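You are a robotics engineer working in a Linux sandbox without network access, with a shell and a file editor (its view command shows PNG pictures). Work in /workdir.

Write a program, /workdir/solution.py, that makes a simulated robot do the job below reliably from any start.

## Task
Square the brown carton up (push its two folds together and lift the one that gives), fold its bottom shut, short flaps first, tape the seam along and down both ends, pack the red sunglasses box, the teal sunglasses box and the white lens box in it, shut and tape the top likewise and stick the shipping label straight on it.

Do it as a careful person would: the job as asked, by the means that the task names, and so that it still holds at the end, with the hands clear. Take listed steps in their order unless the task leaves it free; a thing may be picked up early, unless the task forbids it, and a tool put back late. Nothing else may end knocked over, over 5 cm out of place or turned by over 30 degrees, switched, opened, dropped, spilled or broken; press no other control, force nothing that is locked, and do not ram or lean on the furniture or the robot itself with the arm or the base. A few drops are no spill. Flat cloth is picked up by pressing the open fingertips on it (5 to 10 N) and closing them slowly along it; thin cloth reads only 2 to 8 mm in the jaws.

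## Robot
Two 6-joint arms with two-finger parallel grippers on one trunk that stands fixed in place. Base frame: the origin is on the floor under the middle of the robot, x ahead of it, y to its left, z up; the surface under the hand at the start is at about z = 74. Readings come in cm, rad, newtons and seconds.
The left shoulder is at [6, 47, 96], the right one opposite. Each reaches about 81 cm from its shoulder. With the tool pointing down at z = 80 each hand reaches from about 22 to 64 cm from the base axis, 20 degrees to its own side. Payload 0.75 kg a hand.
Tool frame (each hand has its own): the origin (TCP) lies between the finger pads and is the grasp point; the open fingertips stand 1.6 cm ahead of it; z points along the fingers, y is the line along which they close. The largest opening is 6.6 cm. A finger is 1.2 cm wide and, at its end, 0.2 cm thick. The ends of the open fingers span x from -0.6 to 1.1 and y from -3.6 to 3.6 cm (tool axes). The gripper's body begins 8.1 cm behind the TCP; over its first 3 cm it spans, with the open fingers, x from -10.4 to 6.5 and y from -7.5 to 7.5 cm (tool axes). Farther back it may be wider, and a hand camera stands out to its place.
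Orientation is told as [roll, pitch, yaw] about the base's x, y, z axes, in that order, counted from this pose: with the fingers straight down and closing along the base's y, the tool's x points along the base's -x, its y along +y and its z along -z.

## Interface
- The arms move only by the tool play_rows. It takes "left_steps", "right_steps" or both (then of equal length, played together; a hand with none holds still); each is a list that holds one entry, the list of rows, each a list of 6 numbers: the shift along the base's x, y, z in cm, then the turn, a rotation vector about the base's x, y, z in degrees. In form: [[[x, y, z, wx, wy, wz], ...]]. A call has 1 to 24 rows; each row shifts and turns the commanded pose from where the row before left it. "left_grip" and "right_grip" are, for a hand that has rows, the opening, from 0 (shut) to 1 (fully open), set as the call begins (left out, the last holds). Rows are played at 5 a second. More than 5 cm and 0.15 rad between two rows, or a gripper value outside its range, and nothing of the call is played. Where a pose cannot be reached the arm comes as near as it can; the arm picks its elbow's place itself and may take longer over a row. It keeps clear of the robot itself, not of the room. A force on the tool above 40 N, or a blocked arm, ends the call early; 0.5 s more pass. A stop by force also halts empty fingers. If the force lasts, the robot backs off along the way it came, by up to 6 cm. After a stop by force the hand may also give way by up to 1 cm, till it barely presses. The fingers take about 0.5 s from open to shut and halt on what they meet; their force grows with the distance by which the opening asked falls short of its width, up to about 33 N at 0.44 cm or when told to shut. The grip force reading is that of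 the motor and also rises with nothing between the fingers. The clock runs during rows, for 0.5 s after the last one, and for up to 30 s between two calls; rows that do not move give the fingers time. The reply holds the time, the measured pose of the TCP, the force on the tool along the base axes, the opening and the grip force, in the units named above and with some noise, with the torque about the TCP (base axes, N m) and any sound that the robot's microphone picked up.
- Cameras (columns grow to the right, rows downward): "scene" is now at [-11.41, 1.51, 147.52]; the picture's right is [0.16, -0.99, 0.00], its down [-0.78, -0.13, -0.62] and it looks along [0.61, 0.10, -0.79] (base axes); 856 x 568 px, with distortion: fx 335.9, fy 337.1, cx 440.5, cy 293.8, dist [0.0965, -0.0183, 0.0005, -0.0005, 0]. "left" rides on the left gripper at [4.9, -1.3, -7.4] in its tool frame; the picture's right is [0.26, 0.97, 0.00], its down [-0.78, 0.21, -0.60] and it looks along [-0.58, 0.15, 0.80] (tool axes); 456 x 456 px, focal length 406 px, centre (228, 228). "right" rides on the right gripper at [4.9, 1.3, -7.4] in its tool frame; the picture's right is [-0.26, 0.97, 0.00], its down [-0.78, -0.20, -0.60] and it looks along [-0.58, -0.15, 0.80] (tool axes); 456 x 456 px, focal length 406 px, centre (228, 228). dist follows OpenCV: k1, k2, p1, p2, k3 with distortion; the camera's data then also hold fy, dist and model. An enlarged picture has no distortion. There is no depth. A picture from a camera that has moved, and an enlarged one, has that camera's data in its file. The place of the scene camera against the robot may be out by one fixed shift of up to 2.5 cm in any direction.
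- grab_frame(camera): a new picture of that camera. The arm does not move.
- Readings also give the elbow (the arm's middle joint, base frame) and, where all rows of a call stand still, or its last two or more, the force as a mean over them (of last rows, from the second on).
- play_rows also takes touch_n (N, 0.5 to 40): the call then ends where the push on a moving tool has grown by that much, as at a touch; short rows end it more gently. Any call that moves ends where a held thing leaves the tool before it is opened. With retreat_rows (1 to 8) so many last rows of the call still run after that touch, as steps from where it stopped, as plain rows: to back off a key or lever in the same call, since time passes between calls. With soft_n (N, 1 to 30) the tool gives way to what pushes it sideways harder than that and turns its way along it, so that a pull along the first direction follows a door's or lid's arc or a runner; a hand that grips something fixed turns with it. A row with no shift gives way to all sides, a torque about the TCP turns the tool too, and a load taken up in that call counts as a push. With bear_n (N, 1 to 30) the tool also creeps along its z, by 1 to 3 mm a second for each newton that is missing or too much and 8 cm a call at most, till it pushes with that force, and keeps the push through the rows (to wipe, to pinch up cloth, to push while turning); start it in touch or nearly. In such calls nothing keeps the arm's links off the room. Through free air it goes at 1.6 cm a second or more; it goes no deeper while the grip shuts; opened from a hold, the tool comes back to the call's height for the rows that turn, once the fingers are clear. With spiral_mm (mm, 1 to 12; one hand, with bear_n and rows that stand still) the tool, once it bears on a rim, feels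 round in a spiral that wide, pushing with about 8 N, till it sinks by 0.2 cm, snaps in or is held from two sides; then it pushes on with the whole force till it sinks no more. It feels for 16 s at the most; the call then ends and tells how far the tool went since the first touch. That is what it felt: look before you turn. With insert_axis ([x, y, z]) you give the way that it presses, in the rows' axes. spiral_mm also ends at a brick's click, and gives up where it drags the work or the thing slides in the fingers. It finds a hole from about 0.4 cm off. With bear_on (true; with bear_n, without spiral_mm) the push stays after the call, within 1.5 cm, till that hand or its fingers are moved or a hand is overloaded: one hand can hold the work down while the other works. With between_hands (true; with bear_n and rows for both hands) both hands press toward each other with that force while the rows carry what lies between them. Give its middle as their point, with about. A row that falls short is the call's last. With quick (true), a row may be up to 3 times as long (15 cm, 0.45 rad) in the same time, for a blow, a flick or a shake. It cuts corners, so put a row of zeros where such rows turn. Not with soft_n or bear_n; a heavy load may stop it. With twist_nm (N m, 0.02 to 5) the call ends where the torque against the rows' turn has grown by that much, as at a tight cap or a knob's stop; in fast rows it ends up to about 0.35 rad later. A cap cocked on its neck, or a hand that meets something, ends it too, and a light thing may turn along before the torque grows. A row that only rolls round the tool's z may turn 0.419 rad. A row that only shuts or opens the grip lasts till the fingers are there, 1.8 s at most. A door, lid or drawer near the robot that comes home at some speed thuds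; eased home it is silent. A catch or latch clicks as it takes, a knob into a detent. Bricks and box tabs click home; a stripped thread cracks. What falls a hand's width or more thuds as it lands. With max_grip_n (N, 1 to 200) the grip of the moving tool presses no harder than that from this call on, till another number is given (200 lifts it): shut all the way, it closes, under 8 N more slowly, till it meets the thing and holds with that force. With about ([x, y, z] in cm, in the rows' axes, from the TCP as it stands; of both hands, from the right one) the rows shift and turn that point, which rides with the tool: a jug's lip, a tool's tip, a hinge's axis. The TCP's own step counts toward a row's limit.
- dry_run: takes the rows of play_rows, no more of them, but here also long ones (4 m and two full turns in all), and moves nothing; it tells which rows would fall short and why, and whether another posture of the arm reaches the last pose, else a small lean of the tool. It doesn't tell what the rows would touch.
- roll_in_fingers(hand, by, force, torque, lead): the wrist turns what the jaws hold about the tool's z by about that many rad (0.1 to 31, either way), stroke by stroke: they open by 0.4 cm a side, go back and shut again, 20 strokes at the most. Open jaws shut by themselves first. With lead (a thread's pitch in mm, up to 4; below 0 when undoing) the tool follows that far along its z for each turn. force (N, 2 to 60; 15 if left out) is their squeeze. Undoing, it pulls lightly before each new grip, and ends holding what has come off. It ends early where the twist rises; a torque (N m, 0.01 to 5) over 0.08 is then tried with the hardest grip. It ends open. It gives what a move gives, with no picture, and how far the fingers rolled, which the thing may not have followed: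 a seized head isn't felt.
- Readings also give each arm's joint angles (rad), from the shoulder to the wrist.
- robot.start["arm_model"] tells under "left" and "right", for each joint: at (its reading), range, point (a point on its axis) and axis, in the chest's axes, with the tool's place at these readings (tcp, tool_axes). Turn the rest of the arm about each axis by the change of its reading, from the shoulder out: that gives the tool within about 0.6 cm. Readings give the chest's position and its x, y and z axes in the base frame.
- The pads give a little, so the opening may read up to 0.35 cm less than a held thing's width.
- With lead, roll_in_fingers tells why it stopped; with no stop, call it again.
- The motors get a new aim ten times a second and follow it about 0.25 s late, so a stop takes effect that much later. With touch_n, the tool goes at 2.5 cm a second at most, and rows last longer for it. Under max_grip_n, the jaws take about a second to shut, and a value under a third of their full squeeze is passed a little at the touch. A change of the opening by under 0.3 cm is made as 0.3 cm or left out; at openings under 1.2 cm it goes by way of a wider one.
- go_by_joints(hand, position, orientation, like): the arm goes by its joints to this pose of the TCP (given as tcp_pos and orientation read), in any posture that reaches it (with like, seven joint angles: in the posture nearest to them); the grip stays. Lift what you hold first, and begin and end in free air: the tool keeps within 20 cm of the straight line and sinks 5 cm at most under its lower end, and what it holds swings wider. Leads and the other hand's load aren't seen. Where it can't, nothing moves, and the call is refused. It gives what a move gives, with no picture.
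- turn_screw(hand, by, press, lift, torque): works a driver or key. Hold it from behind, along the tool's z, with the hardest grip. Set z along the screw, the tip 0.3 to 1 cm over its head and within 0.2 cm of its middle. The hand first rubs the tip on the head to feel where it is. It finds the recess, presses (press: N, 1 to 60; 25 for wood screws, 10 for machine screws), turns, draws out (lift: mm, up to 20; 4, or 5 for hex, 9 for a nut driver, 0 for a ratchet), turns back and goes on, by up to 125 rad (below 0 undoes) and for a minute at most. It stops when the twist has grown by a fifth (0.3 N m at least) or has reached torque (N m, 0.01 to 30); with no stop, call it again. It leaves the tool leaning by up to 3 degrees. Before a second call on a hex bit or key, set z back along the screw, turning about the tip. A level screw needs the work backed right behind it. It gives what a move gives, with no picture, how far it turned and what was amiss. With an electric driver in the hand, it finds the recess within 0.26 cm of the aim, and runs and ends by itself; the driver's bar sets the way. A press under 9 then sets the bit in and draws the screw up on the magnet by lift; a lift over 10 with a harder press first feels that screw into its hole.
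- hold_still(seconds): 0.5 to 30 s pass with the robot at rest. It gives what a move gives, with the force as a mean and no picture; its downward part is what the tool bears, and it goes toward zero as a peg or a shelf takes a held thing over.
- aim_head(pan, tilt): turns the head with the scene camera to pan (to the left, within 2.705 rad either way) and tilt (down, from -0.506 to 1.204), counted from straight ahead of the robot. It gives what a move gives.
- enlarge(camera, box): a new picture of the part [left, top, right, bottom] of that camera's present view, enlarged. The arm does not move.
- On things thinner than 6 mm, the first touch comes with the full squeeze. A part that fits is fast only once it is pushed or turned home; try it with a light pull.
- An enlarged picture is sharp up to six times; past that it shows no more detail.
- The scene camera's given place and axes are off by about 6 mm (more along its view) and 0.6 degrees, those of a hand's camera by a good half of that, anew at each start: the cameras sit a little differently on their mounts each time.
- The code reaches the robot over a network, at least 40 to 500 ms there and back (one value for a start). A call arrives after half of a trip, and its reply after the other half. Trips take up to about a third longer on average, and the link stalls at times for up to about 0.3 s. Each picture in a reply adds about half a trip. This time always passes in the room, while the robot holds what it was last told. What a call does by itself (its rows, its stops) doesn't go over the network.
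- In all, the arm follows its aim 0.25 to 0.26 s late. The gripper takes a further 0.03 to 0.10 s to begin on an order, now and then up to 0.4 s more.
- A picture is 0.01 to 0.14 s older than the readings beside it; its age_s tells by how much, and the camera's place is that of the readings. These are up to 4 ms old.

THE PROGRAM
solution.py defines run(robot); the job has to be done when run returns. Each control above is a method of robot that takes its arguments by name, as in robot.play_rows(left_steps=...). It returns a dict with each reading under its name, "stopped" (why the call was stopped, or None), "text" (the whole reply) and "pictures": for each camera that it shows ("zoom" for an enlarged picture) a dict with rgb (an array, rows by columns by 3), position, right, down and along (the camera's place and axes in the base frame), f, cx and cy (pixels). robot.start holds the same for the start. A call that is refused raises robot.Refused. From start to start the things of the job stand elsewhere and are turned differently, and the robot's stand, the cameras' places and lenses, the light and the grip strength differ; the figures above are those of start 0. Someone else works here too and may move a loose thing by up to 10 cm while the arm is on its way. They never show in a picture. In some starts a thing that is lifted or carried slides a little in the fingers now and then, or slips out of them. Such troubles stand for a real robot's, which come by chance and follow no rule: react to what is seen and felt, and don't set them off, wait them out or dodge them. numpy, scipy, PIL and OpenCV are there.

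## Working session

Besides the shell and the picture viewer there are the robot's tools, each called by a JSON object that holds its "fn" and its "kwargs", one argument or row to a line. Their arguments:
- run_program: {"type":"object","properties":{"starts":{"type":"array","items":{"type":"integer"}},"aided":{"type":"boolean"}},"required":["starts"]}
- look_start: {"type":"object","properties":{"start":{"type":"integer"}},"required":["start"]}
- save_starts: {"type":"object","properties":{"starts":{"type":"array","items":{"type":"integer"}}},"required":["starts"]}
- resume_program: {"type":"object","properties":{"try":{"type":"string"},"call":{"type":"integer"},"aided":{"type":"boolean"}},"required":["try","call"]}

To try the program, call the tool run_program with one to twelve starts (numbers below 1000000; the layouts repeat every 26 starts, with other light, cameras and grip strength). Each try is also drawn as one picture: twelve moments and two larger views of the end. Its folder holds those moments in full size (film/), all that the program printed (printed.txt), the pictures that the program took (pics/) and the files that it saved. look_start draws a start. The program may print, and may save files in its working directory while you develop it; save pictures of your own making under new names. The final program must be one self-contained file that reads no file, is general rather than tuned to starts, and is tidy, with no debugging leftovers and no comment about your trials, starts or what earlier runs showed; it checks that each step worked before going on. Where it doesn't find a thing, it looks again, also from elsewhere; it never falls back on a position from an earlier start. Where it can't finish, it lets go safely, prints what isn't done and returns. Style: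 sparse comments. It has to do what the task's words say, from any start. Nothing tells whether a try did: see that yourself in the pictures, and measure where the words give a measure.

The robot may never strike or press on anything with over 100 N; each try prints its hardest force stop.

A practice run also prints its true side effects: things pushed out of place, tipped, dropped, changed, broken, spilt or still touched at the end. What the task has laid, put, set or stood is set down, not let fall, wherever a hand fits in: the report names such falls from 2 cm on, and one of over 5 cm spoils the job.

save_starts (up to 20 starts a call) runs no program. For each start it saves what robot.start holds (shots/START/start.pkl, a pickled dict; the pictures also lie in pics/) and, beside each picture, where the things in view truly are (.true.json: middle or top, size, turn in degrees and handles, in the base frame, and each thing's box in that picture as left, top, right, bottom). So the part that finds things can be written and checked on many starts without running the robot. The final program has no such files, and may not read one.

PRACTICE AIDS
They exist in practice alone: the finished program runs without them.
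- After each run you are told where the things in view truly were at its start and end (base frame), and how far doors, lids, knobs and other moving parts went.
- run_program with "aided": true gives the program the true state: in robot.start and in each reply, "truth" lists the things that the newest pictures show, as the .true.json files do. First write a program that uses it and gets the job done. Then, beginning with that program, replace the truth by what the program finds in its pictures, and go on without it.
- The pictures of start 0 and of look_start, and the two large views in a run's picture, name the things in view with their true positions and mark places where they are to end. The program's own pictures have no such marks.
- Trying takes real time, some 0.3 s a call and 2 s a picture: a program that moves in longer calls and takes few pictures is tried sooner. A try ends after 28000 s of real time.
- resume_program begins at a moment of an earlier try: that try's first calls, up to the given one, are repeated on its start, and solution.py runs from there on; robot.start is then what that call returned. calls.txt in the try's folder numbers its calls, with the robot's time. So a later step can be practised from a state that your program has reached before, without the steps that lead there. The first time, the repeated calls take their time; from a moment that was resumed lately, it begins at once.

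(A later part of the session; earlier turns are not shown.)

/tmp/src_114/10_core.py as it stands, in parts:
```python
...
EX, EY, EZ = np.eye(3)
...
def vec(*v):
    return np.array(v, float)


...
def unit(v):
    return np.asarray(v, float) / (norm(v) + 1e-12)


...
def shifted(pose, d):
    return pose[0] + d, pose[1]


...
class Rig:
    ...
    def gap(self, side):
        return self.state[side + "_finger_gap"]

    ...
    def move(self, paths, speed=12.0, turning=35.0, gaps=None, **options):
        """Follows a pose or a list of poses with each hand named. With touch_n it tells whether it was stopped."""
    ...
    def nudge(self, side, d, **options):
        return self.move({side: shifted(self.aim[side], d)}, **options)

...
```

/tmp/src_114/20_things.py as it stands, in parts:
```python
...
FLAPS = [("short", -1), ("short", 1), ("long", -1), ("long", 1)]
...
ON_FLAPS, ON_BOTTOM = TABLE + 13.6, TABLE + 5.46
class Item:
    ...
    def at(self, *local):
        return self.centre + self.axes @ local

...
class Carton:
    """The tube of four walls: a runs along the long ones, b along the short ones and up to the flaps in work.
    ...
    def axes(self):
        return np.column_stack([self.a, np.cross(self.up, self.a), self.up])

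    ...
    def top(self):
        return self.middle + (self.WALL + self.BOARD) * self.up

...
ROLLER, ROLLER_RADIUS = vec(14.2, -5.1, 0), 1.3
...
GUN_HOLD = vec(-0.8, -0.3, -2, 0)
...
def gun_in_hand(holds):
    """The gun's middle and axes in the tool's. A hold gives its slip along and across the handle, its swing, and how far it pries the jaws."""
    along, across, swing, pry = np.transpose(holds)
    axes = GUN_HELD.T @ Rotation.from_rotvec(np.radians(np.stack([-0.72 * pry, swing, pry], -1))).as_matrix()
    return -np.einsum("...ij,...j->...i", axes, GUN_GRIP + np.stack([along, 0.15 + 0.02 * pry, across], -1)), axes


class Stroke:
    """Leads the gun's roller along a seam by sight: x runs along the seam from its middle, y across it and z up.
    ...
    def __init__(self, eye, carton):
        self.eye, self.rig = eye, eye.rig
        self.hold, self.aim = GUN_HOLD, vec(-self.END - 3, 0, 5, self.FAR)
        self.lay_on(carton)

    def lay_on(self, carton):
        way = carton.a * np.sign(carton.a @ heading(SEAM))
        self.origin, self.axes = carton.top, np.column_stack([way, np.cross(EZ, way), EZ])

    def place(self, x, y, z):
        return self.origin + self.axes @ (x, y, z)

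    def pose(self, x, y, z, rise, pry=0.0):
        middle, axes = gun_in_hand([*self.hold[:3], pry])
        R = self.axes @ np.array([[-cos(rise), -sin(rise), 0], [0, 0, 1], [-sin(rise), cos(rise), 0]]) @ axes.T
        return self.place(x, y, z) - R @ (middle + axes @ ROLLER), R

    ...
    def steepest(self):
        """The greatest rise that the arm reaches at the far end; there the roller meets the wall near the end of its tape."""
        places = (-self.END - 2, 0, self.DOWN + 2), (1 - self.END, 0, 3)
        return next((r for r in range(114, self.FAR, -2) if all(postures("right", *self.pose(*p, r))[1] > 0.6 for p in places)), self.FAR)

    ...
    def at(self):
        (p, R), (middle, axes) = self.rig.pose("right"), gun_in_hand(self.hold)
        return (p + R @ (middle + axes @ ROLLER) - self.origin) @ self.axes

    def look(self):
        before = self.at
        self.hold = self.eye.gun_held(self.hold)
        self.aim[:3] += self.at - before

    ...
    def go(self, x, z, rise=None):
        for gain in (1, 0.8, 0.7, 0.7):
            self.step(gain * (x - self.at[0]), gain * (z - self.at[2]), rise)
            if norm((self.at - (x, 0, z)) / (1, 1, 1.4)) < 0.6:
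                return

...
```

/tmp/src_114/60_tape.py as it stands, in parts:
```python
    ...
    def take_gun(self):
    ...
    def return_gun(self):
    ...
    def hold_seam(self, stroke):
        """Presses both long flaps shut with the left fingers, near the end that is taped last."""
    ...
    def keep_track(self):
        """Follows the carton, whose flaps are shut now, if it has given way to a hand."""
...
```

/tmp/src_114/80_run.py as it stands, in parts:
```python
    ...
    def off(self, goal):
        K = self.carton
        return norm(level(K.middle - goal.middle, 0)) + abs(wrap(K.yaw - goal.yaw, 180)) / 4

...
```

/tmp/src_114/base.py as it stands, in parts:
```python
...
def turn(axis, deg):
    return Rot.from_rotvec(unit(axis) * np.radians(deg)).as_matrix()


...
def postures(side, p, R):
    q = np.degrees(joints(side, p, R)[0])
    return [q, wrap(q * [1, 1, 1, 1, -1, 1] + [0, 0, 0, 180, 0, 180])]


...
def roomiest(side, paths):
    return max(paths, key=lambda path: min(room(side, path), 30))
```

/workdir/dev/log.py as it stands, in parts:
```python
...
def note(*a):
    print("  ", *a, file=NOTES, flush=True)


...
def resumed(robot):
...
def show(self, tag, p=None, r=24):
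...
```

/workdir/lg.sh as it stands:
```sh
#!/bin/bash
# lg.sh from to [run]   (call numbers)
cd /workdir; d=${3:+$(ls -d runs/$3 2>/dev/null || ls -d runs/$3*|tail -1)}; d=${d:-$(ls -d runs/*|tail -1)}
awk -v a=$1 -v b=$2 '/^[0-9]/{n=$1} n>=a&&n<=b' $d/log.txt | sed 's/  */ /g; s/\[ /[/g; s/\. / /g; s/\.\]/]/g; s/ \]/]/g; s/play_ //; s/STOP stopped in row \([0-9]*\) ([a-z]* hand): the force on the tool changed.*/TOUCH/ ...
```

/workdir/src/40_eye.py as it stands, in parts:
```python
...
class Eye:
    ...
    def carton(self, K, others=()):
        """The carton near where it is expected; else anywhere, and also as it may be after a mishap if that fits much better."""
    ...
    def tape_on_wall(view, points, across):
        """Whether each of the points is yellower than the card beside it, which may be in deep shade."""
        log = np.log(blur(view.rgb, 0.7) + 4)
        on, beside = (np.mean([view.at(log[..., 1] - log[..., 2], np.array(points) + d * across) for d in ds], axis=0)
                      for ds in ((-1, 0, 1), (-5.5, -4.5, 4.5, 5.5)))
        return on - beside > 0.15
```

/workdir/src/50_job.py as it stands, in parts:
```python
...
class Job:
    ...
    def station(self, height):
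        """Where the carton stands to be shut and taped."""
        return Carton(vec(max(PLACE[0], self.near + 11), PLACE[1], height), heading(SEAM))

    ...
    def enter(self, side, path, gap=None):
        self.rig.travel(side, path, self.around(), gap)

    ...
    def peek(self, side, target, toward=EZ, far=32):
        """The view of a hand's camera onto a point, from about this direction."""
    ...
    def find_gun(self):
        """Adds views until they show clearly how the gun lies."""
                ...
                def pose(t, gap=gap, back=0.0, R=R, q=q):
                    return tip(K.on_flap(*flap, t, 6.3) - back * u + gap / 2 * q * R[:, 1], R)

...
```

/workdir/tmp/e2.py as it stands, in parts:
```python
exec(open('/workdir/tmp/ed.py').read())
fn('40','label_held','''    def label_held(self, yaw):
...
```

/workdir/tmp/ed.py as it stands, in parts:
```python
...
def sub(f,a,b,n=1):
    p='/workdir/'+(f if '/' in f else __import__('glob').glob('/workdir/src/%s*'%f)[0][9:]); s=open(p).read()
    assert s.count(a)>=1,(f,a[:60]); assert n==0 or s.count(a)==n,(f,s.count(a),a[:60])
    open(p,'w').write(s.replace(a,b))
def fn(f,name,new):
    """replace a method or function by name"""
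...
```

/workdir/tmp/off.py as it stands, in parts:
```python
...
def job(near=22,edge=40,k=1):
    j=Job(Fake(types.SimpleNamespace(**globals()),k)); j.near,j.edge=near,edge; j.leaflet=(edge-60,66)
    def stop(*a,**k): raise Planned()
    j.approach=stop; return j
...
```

View /workdir/tmp/m.png

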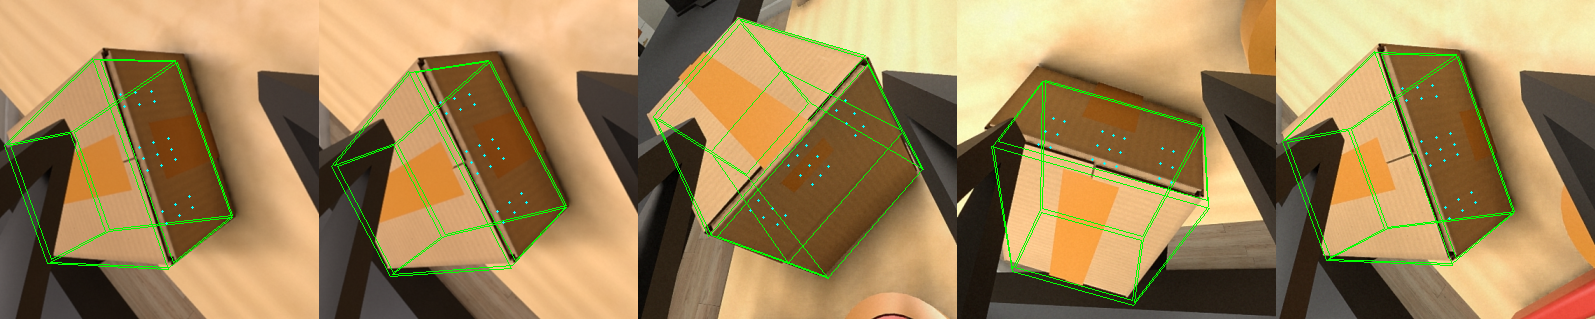

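```bash
cd /workdir && sed -n 100,159p src/20_things.py; python3 tmp/pp.py 3 520 114.104:437 114.104:1466 114.104:1908 114.106:937 114.106:1946 114.97:977
```

```text
        return block(H + d * self.FLAP / 2, axes, (2 * norm(half), self.FLAP, 0.7))

    def walls(self):
        found = []
        for flap in FLAPS:
            H, u, half = self.hinge(*flap)
            height = 2 * self.WALL + self.FLAP
            found.append(block(H - self.up * height / 2, np.column_stack([unit(half), self.up, u]), (2 * norm(half), height, 0.7)))
        return found

    def blocks(self, *without):
        return self.walls() + [self.flap(*flap, angle) for flap, angle in self.flaps.items() if flap not in without]


GUN, GUN_HANDLE, GUN_HUB = (30.7, 12.5, 5.8), (12.2, 2.3, 3.2), 3.6
GUN_PARTS = [((-9.2, -1.7, 0), (12.4, 2.4, 3.4)), ((3.8, 1.0, 0), (10.6, 10.6, 5.8)), ((10, -3.6, 0), (10.8, 5.4, 5.8))]
GUN_BALLS = np.array([(x, -1.7, 0, 1.8) for x in (-14, -10)] + [(3.8 + 2.6 * cos(t), 1 + 2.6 * sin(t), 0, 3.2) for t in range(0, 360, 60)]
                     + [(x, y, z, 1.6) for x, y in ((7, -4.5), (10.5, -3.5), (13.8, -4.6)) for z in (-1.5, 1.5)])
ROLLER, ROLLER_RADIUS = vec(14.2, -5.1, 0), 1.3

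# The gun's head sinks in the fingers until its handle rests against the hand.
GUN_GRIP, GUN_TAKEN, GUN_HELD = vec(-4.2, -1.7, -0.5), leaning(0, 37, 180), leaning(0, 49, 180)
GUN_HOLD = vec(-0.8, -0.3, -2, 0)


def gun_skin():
    """Spots on the gun: place, normal times area, and 1 for the orange tape or 0 for red."""
    spots = [(*(vec(x, -1.7, 0) + k * out + t * along), *(k * area * unit(out)), 0) for x in np.linspace(-14.7, -3.7, 10) for k, t in product((-1, 1), repeat=2)
             for out, along, area in ((1.15 * EY, 0.9 * EZ, 2.0), (1.6 * EZ, 0.65 * EY, 1.4))]
    spots += [(-15.3, -1.7, z, -3.6, 0, 0, 0) for z in (-0.8, 0.8)]
    for middle, radius, count in ((vec(3.8, 1, 0), 5.35, 24), (ROLLER, ROLLER_RADIUS, 6)):
        spots += [(*(middle + radius * heading(t) + z * EZ), *(2.2 * heading(t)), 1) for t in range(0, 360, 360 // count) for z in (-1.8, 0, 1.8)]
    for k, (radius, count, area, tape) in product((1, -1), ((4.7, 24, 1.9, 1), (3.1, 12, 2.5, 0), (1.4, 6, 2.3, 0))):
        spots += [(*(vec(3.8, 1, 2.4 * k) + radius * heading(t)), 0, 0, k * area, tape) for t in range(0, 360, 360 // count)]
    return np.array(spots)


# The ways in which the gun comes to rest: its roll about the handle, and the rise of its head.
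GUN_RESTS = (0, 0), (-90, 20.6), (-90, -49.8), (90, 6.9), (180, 0)
GUN_SKIN, GUN_SURE = gun_skin(), 70


def resting_gun(p, yaw, roll=0, rise=0):
    gun = Item(p, yaw, GUN)
    gun.axes, gun.roll, gun.rise = gun.axes @ turn(EY, -rise) @ turn(EX, roll), roll, rise
    gun.centre[2] = TABLE + 0.5 * abs(cos(roll)) - (GUN_SKIN[:, :3] @ gun.axes[2]).min()
    return gun


def gun_blocks(centre, axes):
    return [block(centre + axes @ at, axes, size) for at, size in GUN_PARTS]


def gun_in_hand(holds):
    """The gun's middle and axes in the tool's. A hold gives its slip along and across the handle, its swing, and how far it pries the jaws."""
    along, across, swing, pry = np.transpose(holds)
    axes = GUN_HELD.T @ Rotation.from_rotvec(np.radians(np.stack([-0.72 * pry, swing, pry], -1))).as_matrix()
    return -np.einsum("...ij,...j->...i", axes, GUN_GRIP + np.stack([along, 0.15 + 0.02 * pry, across], -1)), axes
```

View /workdir/tmp/m.png

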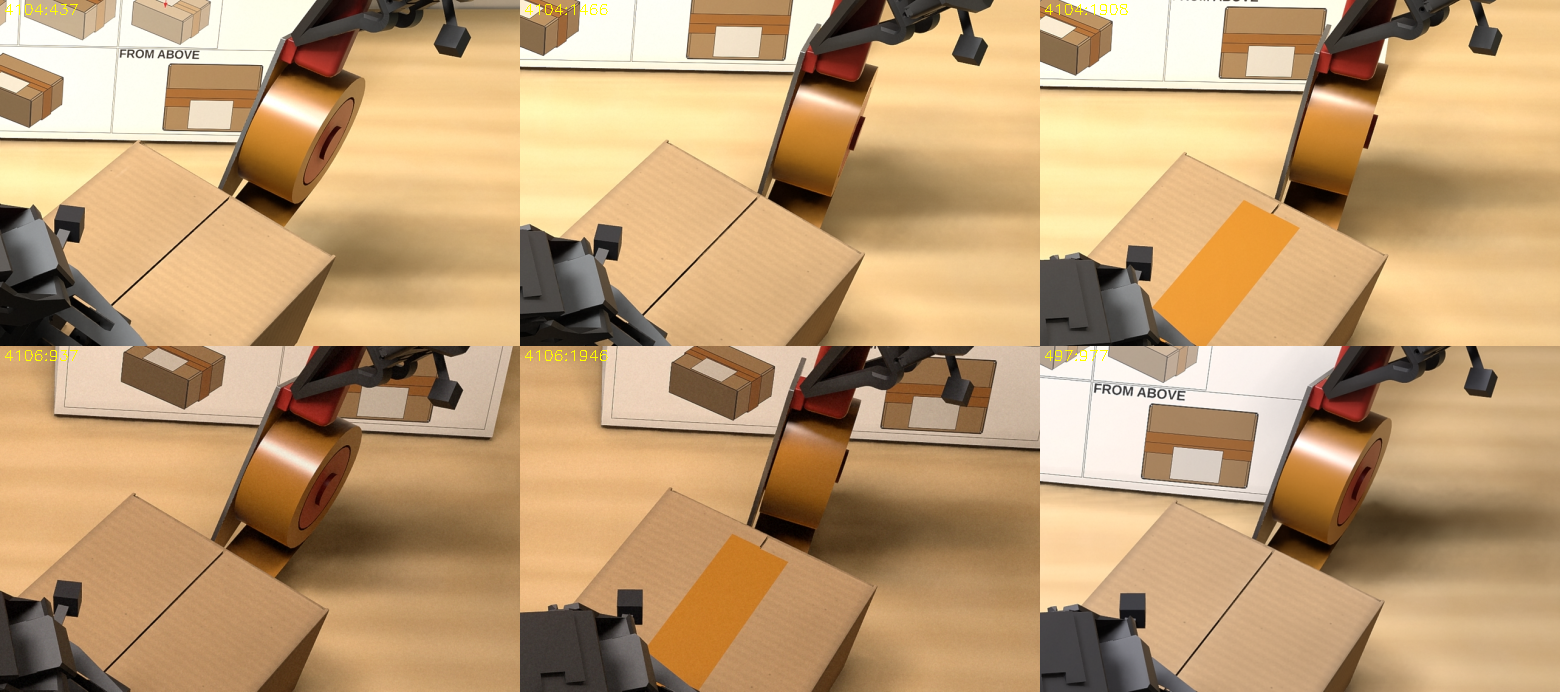

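```bash
cd /workdir && W=100 ./lg.sh 425 465 114_start104 | grep -v enlar; echo; W=100 ./lg.sh 1466 1495 114_start104| grep -v enlar; echo; W=100 ./lg.sh 937 965 114_start106| grep -v enlar; grep -A14 "WALL 1466" runs/114_start104/notes.txt | cut -c1-120;  grep -A14 "WALL 937" runs/114_start106/notes.txt | cut -c1-120
```

```text
425 R d[1.2 -0 -6.3] tip[55 -27.7 108.3] F[1 -0 -3] g2.2 
426 R d[2 -2 -5.7] tip[56.6 -29.6 102.1] F[-4 1 -5] g2.2 
428 R d[-0.3 0.5 -0] tip[56.6 -29.3 102.1] F[2 0 -2] g2.2 
429 R d[-0.3 0.4 -0] tip[56.4 -28.9 101.5] F[3 0 -3] g2.2 
430 R d[-0.3 0.4 -0] tip[56.1 -28.6 101] F[5 1 -2] g2.2 
431 R d[-0.3 0.4 -0] tip[56 -28.6 100.6] F[7 -2 -3] g2.2 
432 R d[-0.3 0.4 -0] tip[55.9 -28.4 100.5] F[8 -2 -3] g2.2 
433 R d[-0.3 0.4 -0] tip[55.6 -28 100.6] F[9 -3 -3] g2.2 
434 R d[-0.4 0.3 -0] tip[55.2 -27.7 100.6] F[8 -3 -4] g2.3 
435 R d[-0.4 0.4 -0] tip[54.9 -27.3 100.7] F[8 -3 -4] g2.3 
436 R d[-0.7 0.6 -0] tip[54.3 -26.9 100.6] F[10 -3 -4] g2.4 
438 R d[-0 -0 1.5] tip[54 -26.7 101.4] F[4 -3 -8] g2.4 
439 R d[0.2 0 1.5] tip[54.2 -26.6 102.9] F[3 -3 -7] g2.4 
440 R d[0.1 -0.1 1.5] tip[54.3 -26.6 104.5] F[2 -2 -8] g2.4 
441 R d[0.1 -0.1 1.5] tip[54.4 -26.5 106.1] F[2 -2 -7] g2.4 
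442 R d[0 -0.2 1.5] tip[54.4 -26.6 107.7] F[0 -3 -6] g2.4 
443 R d[0 -0.2 0.6] tip[54.5 -26.6 108.6] F[-0 -2 -6] g2.4 
444 R d[0 -0.2 0.6] tip[54.5 -26.7 109.4] F[-1 -1 -5] g2.4 
445 R d[0 -0.2 0.7] tip[54.3 -26.8 110.3] F[-3 -0 -7] g2.3 
446 R d[0.1 -0.2 0.7] tip[54.4 -27.1 111.6] F[-3 -0 -6] g2.3 
448 R d[-9.1 8.4 2.1] tip[46.1 -18.6 113.2] F[4 3 -2] g2.2 
450 R d[0 -0.2 1] tip[45.9 -18.7 113.6] F[1 0 -6] g2.2 
452 R d[0.3 0.2 0.5] tip[46 -18.7 114.7] F[-2 0 -7] g2.2 
454 R d[0.2 -0.1 -1.9] tip[46.3 -18.8 113.3] F[3 2 -2] g2.2 
456 R d[0 0.2 -1.4] tip[46.3 -18.8 112.6] F[2 0 2] g2.2 
458 R d[0 -0.4 -0.6] tip[46.1 -18.9 112.6] F[3 3 6] g2.2 
460 R d[-2.3 1.4 -0] tip[44.2 -17.9 112.7] F[3 2 6] g2.2 
462 R d[-2.5 2.4 -0] tip[41.7 -15.4 112.7] F[3 2 7] g2.2 
464 R d[-2 1.5 0] tip[39.8 -13.8 112.7] F[3 1 6] g2.2 

1467 R d[-0 -0 1.5] tip[54.1 -27.8 93.6] F[5 -4 -7] g2.7 
1468 R d[0.2 -0 1.5] tip[54.3 -27.7 95] F[4 -4 -7] g2.7 
1469 R d[0.1 -0.1 1.5] tip[54.4 -27.7 96.5] F[4 -4 -7] g2.7 
1470 R d[0.1 -0.1 1.5] tip[54.5 -27.6 97.9] F[3 -3 -7] g2.7 
1471 R d[0 -0.2 1.5] tip[54.6 -27.6 99.4] F[3 -3 -7] g2.7 
1472 R d[0 -0.2 0.6] tip[54.6 -27.7 100] F[2 -3 -6] g2.7 
1473 R d[0 -0.1 1] tip[54.6 -27.8 101] F[2 -3 -6] g2.7 
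1474 R d[0 -0.1 0.6] tip[54.5 -27.7 101.9] F[1 -2 -5] g2.6 
1475 R d[0.2 -0.2 0.6] tip[54.6 -27.6 102.8] F[-2 -0 -7] g2.3 
1476 R d[0.2 -0.4 0.6] tip[54.8 -27.9 103.6] F[-2 1 -6] g2.3 
1478 R d[-8.1 7.1 1.7] tip[47.3 -21.2 105.6] F[4 2 -3] g2.2 
1480 R d[-0.2 -0.3 0.9] tip[47.1 -21.3 106.5] F[4 2 -3] g2.2 
1482 R d[0.2 0.3 0.3] tip[47 -21.3 106.9] F[-1 0 -6] g2.2 
1484 R d[0.2 0.3 0] tip[47.1 -21.1 107.4] F[-3 -1 -6] g2.2 
1486 R d[0.1 -0.2 -1.1] tip[47.4 -20.9 106.6] F[1 1 -3] g2.2 
1488 R d[0 -0.1 -0.9] tip[47.3 -21.1 106.2] F[0 0 -3] g2.2 
1490 R d[0 -0.2 -0.4] tip[47.4 -21.3 105.5] F[2 1 -2] g2.2 
1492 R d[-2.2 1.9 -0.7] tip[45.5 -19.5 104.4] F[4 1 0] g2.2 
1494 R d[-2.2 1.9 -1.1] tip[43.3 -17.7 104.4] F[4 1 6] g2.2 

938 R d[-0 -0.1 1.5] tip[54.4 -27.3 92.5] F[6 -4 -6] g2.5 
939 R d[0.1 -0.2 1.5] tip[54.3 -27.3 93.9] F[5 -3 -7] g2.5 
940 R d[0.2 -0.2 1.5] tip[54.7 -27.3 95.5] F[2 -2 -6] g2.5 
941 R d[0.2 -0.3 1.5] tip[54.8 -27.4 96.8] F[4 -2 -7] g2.5 
942 R d[0.2 -0.3 1.5] tip[54.9 -27.5 98.2] F[3 -1 -7] g2.5 
943 R d[0.1 -0.3 0.6] tip[55 -27.6 98.8] F[2 -1 -6] g2.5 
944 R d[0.2 -0.3 1] tip[55.1 -27.6 100.1] F[0 1 -5] g2.3 
945 R d[0.2 -0.3 0.7] tip[55.3 -27.9 100.9] F[0 -0 -7] g2.3 
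946 R d[0.1 -0.3 0.6] tip[55.4 -28.1 101.6] F[-0 0 -6] g2.3 
947 R d[0 -0.2 0.6] tip[55.5 -28.3 102.3] F[-1 1 -7] g2.3 
949 R d[-9.4 8.3 2.3] tip[46.8 -20.4 104.9] F[4 2 -3] g2.2 
951 R d[-0.1 0.2 0.1] tip[46.7 -20.2 104.9] F[4 2 -4] g2.2 
953 R d[0.4 0.1 -2.7] tip[46.8 -20.1 103.5] F[2 1 -3] g2.2 
955 R d[0.2 0.2 -1.6] tip[46.9 -20.1 103.3] F[-1 -1 3] g2.2 
957 R d[-0.4 -0.6 -0.1] tip[46.7 -20.3 103.3] F[2 2 11] g2.2 
959 R d[-2.4 1.3 -0] tip[44.8 -19.4 103.4] F[4 0 7] g2.2 
961 R d[-2.5 2.4 0] tip[42.4 -17.1 103.4] F[3 1 8] g2.2 
963 R d[-1.8 1.7 0] tip[40.5 -15.3 103.5] F[3 1 8] g2.2 
965 L d[-1.6 1.3 8] tip[29.7 -7.8 87.8] F[3 -4 -1] g3.0 
   WALL 1466 aim [ -9.36  -1.52  -4.97 114.  ] free [-10.91  -0.02  -7.72] true [-10.91  -0.02  -7.72] rise 113 axis [-0
   moved? brown [-0.24  0.02  0.81] 79 78
   held [-1.99 -0.57 -0.84  4.56] 0.7085945447476548
   held [-2.24 -0.51 -0.5   5.68] 0.6843592037893472
   held [-2.14 -0.57 -0.24  6.2 ] 0.6958273503925843
   held [-1.81 -0.51 -1.36  4.02] 0.7458972413431373
   held [-2.15 -0.59 -0.58  5.64] 0.6862633766114993
   held [-1.66 -0.63 -1.26  3.41] 0.7474363705165327
   held [-1.92 -0.52 -1.48  4.36] 0.6937115320340796
   held [-2.27 -0.49 -1.29  5.05] 0.6538347146660068
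   held [-2.01 -0.46 -2.04  3.65] 0.6859975732288498
   held [-1.94 -0.75 -0.91  3.49] 0.6267992873021803
   moved? brown [-0.22 -0.19 -0.19] 99 101
   held [-1.91 -0.58 -1.32  3.12] 0.6647902218088103
   held [-1.76 -0.66 -1.35  2.82] 0.6465243384162964
   WALL 937 aim [-10.67  -1.8   -4.56 114.  ] free [-12.83  -0.07  -8.11] true [-12.83  -0.07  -8.11] rise 113 axis [-0.
   moved? brown [-0.26  0.12  0.26] 86 87
   held [-0.87 -0.54  0.7   2.32] 0.7359336871450263
   held [-1.04 -0.56  1.29  2.32] 0.7453539963733475
   held [-1.47 -0.83  2.84  4.5 ] 0.6173396285574061
   held [-1.3  -0.53  0.65  2.64] 0.7350891066380102
   held [-1.02 -0.53 -1.44  0.92] 0.7137985225053396
   held [-1.55 -1.13  2.29  2.41] 0.5210257502686191
   held [ 0.78 -1.48  1.56  4.22] 0.45892464828732193
   held [-0.84 -1.25  1.34  4.34] 0.46541703371254445
   moved? brown [-0.01  0.03  0.08] 99 99
   held [-1.46 -0.76  0.03  2.23] 0.5681574935909449
   held [-1.83 -0.55 -0.27  2.89] 0.5682578824100454
   held [-1.38 -0.29 -2.25  1.55] 0.6018575022034277
   held [-1.34 -0.28 -2.76  1.2 ] 0.5844974753867165
```

```bash
cd /workdir && cat b.sh; python3 - <<'E'
exec(open('/workdir/tmp/off.py').read())
j=job(); K=j.station(ON_FLAPS); s=Stroke(j.eye,K)
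p,R=s.pose(-14,0,-6,114)
for pry in (-17,-8,0,8,17):
    m,a=gun_in_hand(s.hold+(0,0,0,pry)); A=s.axes.T@R@a
    print(pry,'rise %.0f'%np.degrees(np.arctan2(-A[2,0],-A[0,0])),np.round(A[:,2]*100),(p+R@(m+a@ROLLER)-s.origin)@s.axes)
for H in (ON_FLAPS,ON_BOTTOM):
  s=Stroke(j.eye,j.station(H))
  for z in (-5,3):
    out=[]
    for tw in (-14,-7,0,7,14):
        p,R=s.pose(-13,0,z,114); c=s.place(-13,0,z); T=turn(EZ,tw); q=(c+T@(p-c),T@R); out.append((round(postures('right',*q)[1],1),round(roomiest('right',[q])[0])))
    print(H,z,out)
E
```

```text
#!/bin/bash
# b.sh [-r run mark] files...
cd /workdir
if [ "$1" = "-r" ]; then f=$(ls -d runs/$2*|tail -1)/mark_$3.pkl; shift 3; fi
cat src/[0-9]*.py $@ > solution.py
if [ -n "$f" ]; then echo "STATE = '$(base64 -w0 $f)'" >> solution.py; python3 -c "import pickle;print('resume','$f'.split('/')[1],pickle.load(open('$f','rb'))['n'])"; fi
python3 -m py_compile solution.py
-17 rise 131 [17. 98. 11.] [-9.9 -1.3 -2.2]
-8 rise 122 [  9. 100.   5.] [-11.9  -0.5  -4.3]
0 rise 114 [  0. 100.  -0.] [-14.  -0.  -6.]
8 rise 106 [ -9. 100.  -3.] [-16.3   0.2  -7.4]
17 rise 97 [-20.  98.  -5.] [-19.1   0.2  -8.6]
87.6 -5 [(12.4, 55), (10.0, 50), (7.7, 44), (5.4, 38), (3.2, 28)]
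87.6 3 [(8.3, 56), (6.2, 47), (4.0, 36), (1.8, 14), (-0.3, -7)]
79.46 -5 [(15.4, 50), (12.9, 45), (10.5, 41), (8.0, 36), (5.7, 30)]
79.46 3 [(12.5, 55), (10.1, 50), (7.8, 44), (5.5, 38), (3.2, 28)]
```

```bash
cd /workdir && grep -n "def force\|def gap\|wrist_force" src/10_core.py | head; python3 - <<'E'
exec(open('/workdir/tmp/ed.py').read())
sub('20','''        self.hold, self.aim = GUN_HOLD, vec(-self.END - 3, 0, 5, self.FAR)
''','''        self.hold, self.aim, self.twist = GUN_HOLD, vec(-self.END - 3, 0, 5, self.FAR), 0.0
''')
sub('20','''    def pose(self, x, y, z, rise, pry=0.0):
        middle, axes = gun_in_hand([*self.hold[:3], pry])
        R = self.axes @ np.array(''','''    def pose(self, x, y, z, rise, pry=0.0):
        middle, axes = gun_in_hand([*self.hold[:3], pry])
        R = self.axes @ turn(EZ, self.twist) @ np.array(''')
fn('20','wall','''    def land(self, x):
        """Sets the roller down on the top."""
        self.go(x, 2.3, self.TOP)
        for _ in range(7):
            if self.rig.state["right_wrist_force"][2] < 1:
                self.step(np.clip(x - self.at[0], -0.4, 0.4), -1)

    def wall(self, way, more, *heights):
        """Leans on the end wall that lies this way until the jaws begin to give, and some more; then rolls to each height, or until it tops the wall.

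        The upright gun twists as it pries the jaws, so the hand turns against that."""
        rig, free = self.rig, self.rig.gap("right")

        def step(inward, up):
            self.twist += 0.7 * (-TWIST * max(0, way * (rig.gap("right") - free)) - self.twist) * (way > 0)
            self.step(way * inward, up)
            note("w", self.at, round(rig.gap("right") - free, 2), round(self.twist, 1))

        for _ in range(14):
            if rig.gap("right") < free + 0.09 and abs(self.at[0]) > self.END - 1.8:
                step(0.5, 0)
        if more:
            step(more, 0)
        x = self.at[0]
        note("press", round(more, 2), round(rig.gap("right") - free, 2), rig.state["right_gripper_force"])
        self.eye.show("wall", self)
        for z in heights:
            up = np.sign(z - self.at[2])
            for _ in range(12):
                if up * (z - self.at[2]) > 0.2 and (self.at[2] < 1.2 or rig.gap("right") > free + 0.03):
                    step(max(0.5 * way * (x - self.at[0]), 0 if up < 0 else -2), up * np.clip(0.7 * abs(z - self.at[2]), 0.6, 1.5))
        self.twist = 0.0
''')
sub('20','''GUN_HOLD = vec(-0.8, -0.3, -2, 0)''','''GUN_HOLD, TWIST = vec(-0.8, -0.3, -2, 0), 35''')
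E
tail -8 src/20_things.py
cat > dev/lab4.py <<'E'

VARIANTS = [(0.96, 35), (1.6, 45), (0.0, 35)]


def run(robot):
    global TWIST
    j = resumed(robot)
    rig = j.rig
    for more, TWIST in VARIANTS:
        K = j.look()
        stroke = Stroke(j.eye, K)
        j.find_gun(); j.take_gun()
        j.hold_seam(stroke)
        stroke.lay_on(j.keep_track())
        path, end = stroke.path(), stroke.END
        j.enter("right", [shifted(path[0], vec(-10, -14, 0))] + path)
        rig.move({"right": path[0]}, speed=10)
        stroke.look()
        stroke.step(0, -6)
        stroke.go(-end - 2, stroke.DOWN, stroke.steepest())
        stroke.wall(1, more, -3.5)
        j.eye.show("wall", stroke) if False else None
        stroke.step(-4, 0); stroke.step(0, 12)
        rig.move({"right": path[0]}, speed=10)
        j.return_gun()
        way, across, _ = stroke.axes.T
        e = Carton.LONG + Carton.BOARD
        view = j.peek("right", stroke.place(-e, 0, -2), unit(EZ - way), 24)
        got = j.eye.tape_on_wall(view, [stroke.place(-e, 0, -z) for z in (1.4, 3.1, 5, 7, 9)], across)
        print("VARIANT", more, TWIST, got.astype(int), rig.robot.n)
        if got[:3].all():
            break
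        rig.nudge("left", 8 * EZ, speed=6)
        j.carton.flaps = dict(zip(FLAPS, (86.0, 86.0, 55.0, 55.0)))
E
sed -i 's/stroke.wall(1, more, -3.5)/stroke.wall(1, more, -0.2, 1.2, 2.2, 3.2)/; /if False else None/d; s/stroke.step(-4, 0); stroke.step(0, 12)/stroke.step(-3, 3)/' dev/lab4.py
./b.sh -r 114_start104 396 dev/log.py dev/lab4.py
```

```text
277:    def force(self, side):
278:        return vec(*self.state[side + "_wrist_force"])
280:    def gap(self, side):
            for _ in range(12):
                if up * (z - self.at[2]) > 0.2 and (self.at[2] < 1.2 or rig.gap("right") > free + 0.03):
                    step(max(0.5 * way * (x - self.at[0]), 0 if up < 0 else -2), up * np.clip(0.7 * abs(z - self.at[2]), 0.6, 1.5))
        self.twist = 0.0


LABEL, LABEL_HEIGHT, LABEL_BITE, FEEDER = (11.4, 7.6, 0), TABLE + 7.5, 1.4, (14.4, 12, 7.6)
LABEL_BALLS = np.array([(0, 0, 5.5, 3.8), (0, 0, 8.5, 3.8)])
resume 114_start104 396
```

{"fn": "resume_program", "kwargs": {
  "try": "114_start104",
  "call": 396
}}

```text
start 104: the program ran to its end; ended at 1341 s after 194 calls; force stops 0; side effects: parcel back bottom is still touched; parcel front bottom is still touched; picture: runs/115_start104/film.png
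truly, at the start (base frame, cm): brown carton middle [41.3, -1.8, 74.2], turned -74.0 degrees; red sunglasses box middle [32.8, 24.5, 76.1], turned -107.0 degrees; brown carton inside top [37.0, -3.0, 82.8], turned -74.0 degrees; teal sunglasses box middle [43.3, 33.3, 76.1], turned 93.0 degrees; white lens box middle [50.0, 18.2, 76.0], turned 160.0 degrees; shipping label middle [62.6, 30.6, 81.5], turned -75.0 degrees; brown carton left bottom flap middle [31.7, -0.9, 74.9], turned to 0.0 degrees (shut 90.0, open 0.0); brown carton front bottom flap middle [32.3, -4.4, 74.2], turned to 0.0 degrees (shut 90.0, open 0.0); brown carton left wall middle [40.3, 1.6, 74.9], turned to 2.0 degrees (shut 90.0, open 0.0); brown carton back bottom flap middle [37.0, -20.7, 75.2], turned to 0.0 degrees (shut 90.0, open 0.0); brown carton left top flap middle [48.9, 4.1, 74.9], turned to 0.0 degrees (shut 90.0, open 0.0); brown carton front top flap middle [50.3, 0.8, 74.2], turned to 0.0 degrees (shut 90.0, open 0.0); brown carton back wall middle [46.0, -18.1, 75.2], turned to 178.0 degrees (shut 90.0, open 0.0); brown carton back top flap middle [55.0, -15.5, 75.2], turned to 0.0 degrees (shut 90.0, open 0.0); label feeder middle [65.1, 31.3, 77.7], turned -75.0 degrees
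truly, at the end (base frame, cm): brown carton middle [30.7, -20.0, 87.6], turned -42.0 degrees; red sunglasses box middle [54.8, 46.5, 76.1], turned -180.0 degrees; brown carton inside top [36.5, -13.6, 92.1], turned -42.0 degrees; teal sunglasses box middle [34.7, 46.7, 76.1], turned 180.0 degrees; white lens box middle [30.4, 36.2, 76.0], turned -165.0 degrees; shipping label middle [62.6, 30.6, 81.5], turned -75.0 degrees; brown carton left bottom flap middle [30.8, -8.4, 92.4], turned to 88.4 degrees (shut 90.0, open 0.0); brown carton front bottom flap middle [33.2, -17.2, 94.9], turned to 59.3 degrees (shut 90.0, open 0.0); brown carton back bottom flap middle [40.1, -10.0, 94.9], turned to 59.0 degrees (shut 90.0, open 0.0); brown carton left wall middle [27.6, -5.4, 87.6], turned to 89.2 degrees (shut 90.0, open 0.0); brown carton right bottom flap middle [42.5, -18.9, 92.4], turned to 88.4 degrees (shut 90.0, open 0.0); brown carton back wall middle [42.6, -7.3, 87.6], turned to 90.8 degrees (shut 90.0, open 0.0); brown carton right wall middle [45.7, -21.8, 87.6], turned to 89.2 degrees (shut 90.0, open 0.0); brown carton left top flap middle [27.6, -5.4, 78.7], turned to -1.2 degrees (shut 90.0, open 0.0); brown carton front top flap middle [30.7, -20.0, 78.3], turned to 0.2 degrees (shut 90.0, open 0.0); brown carton back top flap middle [42.5, -7.4, 78.3], turned to 1.6 degrees (shut 90.0, open 0.0)
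truly, parts that move: brown carton left bottom flap turns from 90 (shut) to 0 (open) degrees: 0 at the start, -12.9 to 127.1 on the way, 88.4 at the end; brown carton front bottom flap turns from 90 (shut) to 0 (open) degrees: 0 at the start, 0 to 90.3 on the way, 59.3 at the end; brown carton left wall turns from 90 (shut) to 0 (open) degrees: 2 at the start, 2 to 131.9 on the way, 89.2 at the end; brown carton back bottom flap turns from 90 (shut) to 0 (open) degrees: 0 at the start, -11.1 to 90.3 on the way, 59 at the end; brown carton left top flap turns from 90 (shut) to 0 (open) degrees: 0 at the start, -1.3 to 0 on the way, -1.2 at the end; brown carton front top flap turns from 90 (shut) to 0 (open) degrees: 0 at the start, -4.7 to 2.9 on the way, 0.2 at the end; brown carton back wall turns from 90 (shut) to 0 (open) degrees: 178 at the start, 48.1 to 178 on the way, 90.8 at the end; brown carton back top flap turns from 90 (shut) to 0 (open) degrees: 0 at the start, -0.1 to 6.9 on the way, 1.6 at the end
VARIANT 0.96 35 [0 0 1 0 0] 63
VARIANT 1.6 45 [0 1 1 0 0] 128
VARIANT 0.0 35 [0 1 1 0 0] 193
```

```bash
cd /workdir; grep -E "^ +(w |press|WALL|held)" runs/115_start104/notes.txt | sed 's/  */ /g' | cut -c1-130 | head -90 | paste - - ; python3 tmp/pp.py 3 500 $(grep WALL runs/115_start104/notes.txt | awk '{print "115.104:"$2}') 115.104:r60 115.104:r120 115.104:r190
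```

```text
 held [-1.02 -0.3 -0.21 4.82] 0.6219030378714653	 held [-0.81 -0.54 -0.19 2.09] 0.6127683276793017
 held [-0.66 -0.7 1.19 2.13] 0.5836090666221497	 w [-15.08 -0.17 -5.63] 0.0 0.0
 w [-14.8 -0.17 -5.96] 0.0 0.0	 w [-14.38 -0.03 -6.62] 0.0 0.0
 w [-14.35 0.08 -7.15] 0.0 0.0	 w [-14.16 0.15 -7.25] 0.0 0.0
 w [-13.76 0.09 -7.3 ] 0.04 0.0	 w [-13.4 0.09 -7.27] 0.08 -1.0
 w [-12.97 0.07 -7.39] 0.12 -2.3	 w [-12.31 -0.05 -7.35] 0.2 -3.6
 press 0.96 0.2 20.3	 held [ 1.17 0.48 -1.3 33.89] 0.4416241070507533
 WALL 41 aim [-11.09 -1.09 -4.34 114. ] free [-12.31 -0.05 -7.35] true [-12.31 -0.05 -7.35] rise 113 axis [0.05 1. 0.03]	 w [-12.14 -0.06 -6.01] 0.2 -6.0
 w [-12.03 0.16 -5.05] 0.24 -6.7	 w [-11.99 -0. -3.37] 0.24 -7.9
 w [-12.03 -0.1 -1.9 ] 0.24 -8.2	 w [-12.03 -0.19 -0.54] 0.24 -8.4
 w [-12.03 -0.13 0.26] 0.24 -8.4	 w [-11.94 -0.19 1.17] 0.24 -8.4
 w [-11.72 -0.22 2.33] 0.08 -8.4	 w [-12.08 0.05 4.03] 0.08 -4.5
 held [-1.49 0.01 2.21 6.89] 0.570031037354549	 held [ 0.63 -0.19 0.94 1.27] 0.4768161478842983
 w [-15.17 -0.08 -6.17] 0.0 0.0	 w [-14.63 -0.03 -6.54] 0.0 0.0
 w [-14.1 0.09 -7.07] 0.0 0.0	 w [-13.73 0.1 -7.52] 0.0 0.0
 w [-13.6 0.08 -7.56] 0.0 0.0	 w [-13.3 0.02 -7.48] 0.04 0.0
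 w [-12.95 0.1 -7.57] 0.04 -1.3	 w [-12.6 0.08 -7.5 ] 0.08 -1.6
 w [-12.25 -0.02 -7.56] 0.12 -3.0	 w [-11.36 0.11 -7.71] 0.24 -4.7
 press 1.6 0.24 20.1	 held [-0.74 -0.44 1.28 6.5 ] 0.537889720222131
 WALL 106 aim [-10.04 -1.06 -4.53 114. ] free [-11.36 0.11 -7.71] true [-11.36 0.11 -7.71] rise 112 axis [0.06 1. 0.03]	 w [-11. -0.01 -6.2 ] 0.28 -9.0
 w [-11.06 0.15 -4.95] 0.28 -11.5	 w [-10.98 0.14 -3.78] 0.32 -12.3
 w [-11.07 0.02 -2.21] 0.32 -13.8	 w [-11.09 -0.06 -0.77] 0.32 -14.2
 w [-11.1 -0.05 -0.12] 0.32 -14.3	 w [-11.13 -0.22 1.07] 0.32 -14.4
 w [-10.79 -0.36 2.21] 0.24 -14.4	 w [-10.64 -0.12 4.26] 0.0 -11.9
 held [-1.03 -0.16 2.85 4.84] 0.6028854589352725	 held [-0.55 -0.31 2.16 1.13] 0.6395404720142334
 held [-0.7 -0.13 1.39 1.03] 0.6398204100671395	 w [-15.1 0.22 -7.31] 0.0 0.0
 w [-14.62 0.07 -7.26] 0.0 0.0	 w [-14.21 0.01 -7.2 ] 0.0 0.0
 w [-14.04 0.08 -7.25] 0.0 0.0	 w [-13.81 -0.02 -7.24] 0.0 0.0
 w [-13.49 -0.06 -7.18] 0.04 0.0	 w [-13.21 0.02 -7.14] 0.04 -1.0
 w [-12.8 0.15 -7.18] 0.08 -1.3	 w [-12.31 0.08 -7.23] 0.16 -2.3
 press 0.0 0.16 20.2	 held [-0.19 -0.39 1.32 1.64] 0.5695329127779558
 WALL 172 aim [-12.07 -1.06 -4.11 114. ] free [-12.31 0.08 -7.23] true [-12.31 0.08 -7.23] rise 114 axis [0.01 1. 0.03]	 w [-12.31 0.11 -6.07] 0.16 -4.6
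 w [-12.13 0.07 -4.86] 0.2 -5.3	 w [-12.21 0.02 -3.33] 0.2 -6.5
 w [-12.18 0.01 -1.86] 0.2 -6.8	 w [-12.24 -0.18 -0.76] 0.2 -7.0
 w [-12.23 -0.12 -0.11] 0.2 -7.0	 w [-12. -0.24 1.16] 0.2 -7.0
 w [-11.56 -0.14 2.12] 0.0 -7.0	
```

View /workdir/tmp/m.png

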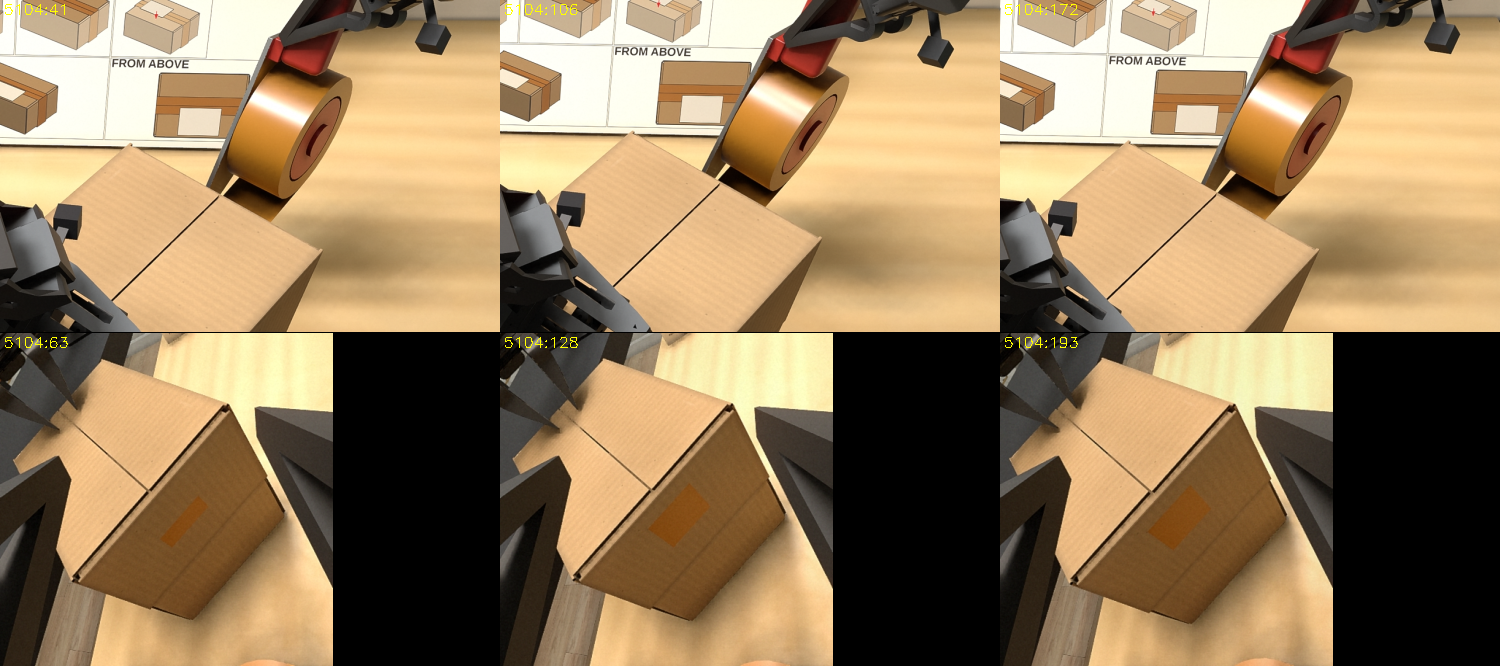

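```bash
cd /workdir && python3 - <<'E'
s=open('dev/lab4.py').read()
s=s.replace("VARIANTS = [(0.96, 35), (1.6, 45), (0.0, 35)]","VARIANTS = [(0.96, 35)]").replace("stroke.wall(1, more, -0.2, 1.2, 2.2, 3.2)","stroke.wall(1, more, 0.2, -5.5, -0.2, 1.2, 2.2, 3.2)")
open('dev/lab4.py','w').write(s)
E
./b.sh -r 114_start104 396 dev/log.py dev/lab4.py
```

```text
resume 114_start104 396
```

{"fn": "resume_program", "kwargs": {
  "try": "114_start104",
  "call": 396
}}

```text
start 104: the program crashed; ended at 1011 s after 52 calls; force stops 1, the hardest at 41 N; side effects: parcel back bottom is still touched; parcel gun is still touched; picture: runs/116_start104/film.png
truly, at the start (base frame, cm): brown carton middle [41.3, -1.8, 74.2], turned -74.0 degrees; red sunglasses box middle [32.8, 24.5, 76.1], turned -107.0 degrees; brown carton inside top [37.0, -3.0, 82.8], turned -74.0 degrees; teal sunglasses box middle [43.3, 33.3, 76.1], turned 93.0 degrees; white lens box middle [50.0, 18.2, 76.0], turned 160.0 degrees; shipping label middle [62.6, 30.6, 81.5], turned -75.0 degrees; brown carton left bottom flap middle [31.7, -0.9, 74.9], turned to 0.0 degrees (shut 90.0, open 0.0); brown carton front bottom flap middle [32.3, -4.4, 74.2], turned to 0.0 degrees (shut 90.0, open 0.0); brown carton left wall middle [40.3, 1.6, 74.9], turned to 2.0 degrees (shut 90.0, open 0.0); brown carton back bottom flap middle [37.0, -20.7, 75.2], turned to 0.0 degrees (shut 90.0, open 0.0); brown carton left top flap middle [48.9, 4.1, 74.9], turned to 0.0 degrees (shut 90.0, open 0.0); brown carton front top flap middle [50.3, 0.8, 74.2], turned to 0.0 degrees (shut 90.0, open 0.0); brown carton back wall middle [46.0, -18.1, 75.2], turned to 178.0 degrees (shut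 90.0, open 0.0); brown carton back top flap middle [55.0, -15.5, 75.2], turned to 0.0 degrees (shut 90.0, open 0.0); label feeder middle [65.1, 31.3, 77.7], turned -75.0 degrees
truly, at the end (base frame, cm): brown carton middle [30.5, -20.4, 87.6], turned -43.0 degrees; red sunglasses box middle [54.8, 46.5, 76.1], turned -180.0 degrees; brown carton inside top [36.4, -14.0, 92.1], turned -43.0 degrees; teal sunglasses box middle [34.7, 46.7, 76.1], turned 180.0 degrees; white lens box middle [30.4, 36.2, 76.0], turned -165.0 degrees; shipping label middle [62.6, 30.6, 81.5], turned -75.0 degrees; brown carton left bottom flap middle [30.6, -8.8, 92.3], turned to 90.0 degrees (shut 90.0, open 0.0); red tape gun middle [53.4, -30.9, 103.5], turned 138.0 degrees; brown carton left wall middle [27.5, -5.8, 87.6], turned to 89.5 degrees (shut 90.0, open 0.0); brown carton front bottom flap middle [33.4, -17.2, 92.7], turned to 90.3 degrees (shut 90.0, open 0.0); brown carton back bottom flap middle [39.4, -10.9, 92.7], turned to 90.3 degrees (shut 90.0, open 0.0); brown carton back wall middle [42.3, -7.7, 87.6], turned to 90.5 degrees (shut 90.0, open 0.0); brown carton right bottom flap middle [42.2, -19.4, 92.3], turned to 90.0 degrees (shut 90.0, open 0.0); brown carton left top flap middle [27.4, -5.7, 78.7], turned to -1.2 degrees (shut 90.0, open 0.0); brown carton front top flap middle [30.7, -20.2, 78.3], turned to 3.9 degrees (shut 90.0, open 0.0); brown carton right wall middle [45.4, -22.3, 87.6], turned to 89.5 degrees (shut 90.0, open 0.0)
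truly, parts that move: brown carton left bottom flap turns from 90 (shut) to 0 (open) degrees: 0 at the start, 0 to 90 on the way, 90 at the end; brown carton front bottom flap turns from 90 (shut) to 0 (open) degrees: 0 at the start, 0 to 90.3 on the way, 90.3 at the end; brown carton left wall turns from 90 (shut) to 0 (open) degrees: 2 at the start, 2 to 89.9 on the way, 89.5 at the end; brown carton back bottom flap turns from 90 (shut) to 0 (open) degrees: 0 at the start, 0 to 90.3 on the way, 90.3 at the end; brown carton left top flap turns from 90 (shut) to 0 (open) degrees: 0 at the start, -1.3 to 0 on the way, -1.2 at the end; brown carton front top flap turns from 90 (shut) to 0 (open) degrees: 0 at the start, 0 to 3.9 on the way, 3.9 at the end; brown carton back wall turns from 90 (shut) to 0 (open) degrees: 178 at the start, 90.1 to 178 on the way, 90.5 at the end; brown carton back top flap turns from 90 (shut) to 0 (open) degrees: 0 at the start, -1.6 to 2 on the way, -1.6 at the end
Traceback (most recent call last):
  File "solution.py", line 2926, in run
    stroke.wall(1, more, 0.2, -5.5, -0.2, 1.2, 2.2, 3.2)
    ~~~~~~~~~~~^^^^^^^^^^^^^^^^^^^^^^^^^^^^^^^^^^^^^^^^^
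  File "solution.py", line 745, in wall
    step(max(0.5 * way * (x - self.at[0]), 0 if up < 0 else -2), up * np.clip(0.7 * abs(z - self.at[2]), 0.6, 1.5))
    ~~~~^^^^^^^^^^^^^^^^^^^^^^^^^^^^^^^^^^^^^^^^^^^^^^^^^^^^^^^^^^^^^^^^^^^^^^^^^^^^^^^^^^^^^^^^^^^^^^^^^^^^^^^^^^^
  File "solution.py", line 730, in step
    self.step(way * inward, up)
    ~~~~~~~~~^^^^^^^^^^^^^^^^^^
  File "solution.py", line 699, in step
    self.rig.move({"right": pose}, speed=3.5, turning=12)
    ~~~~~~~~~~~~~^^^^^^^^^^^^^^^^^^^^^^^^^^^^^^^^^^^^^^^^
  File "solution.py", line 319, in move
    raise self.mishap(stop)
<run_path>.Trouble: stopped in row 3 (right hand): the force on the tool passed its limit at 41 N (the readings are from after the stop); the commanded pose is now the measured one
```

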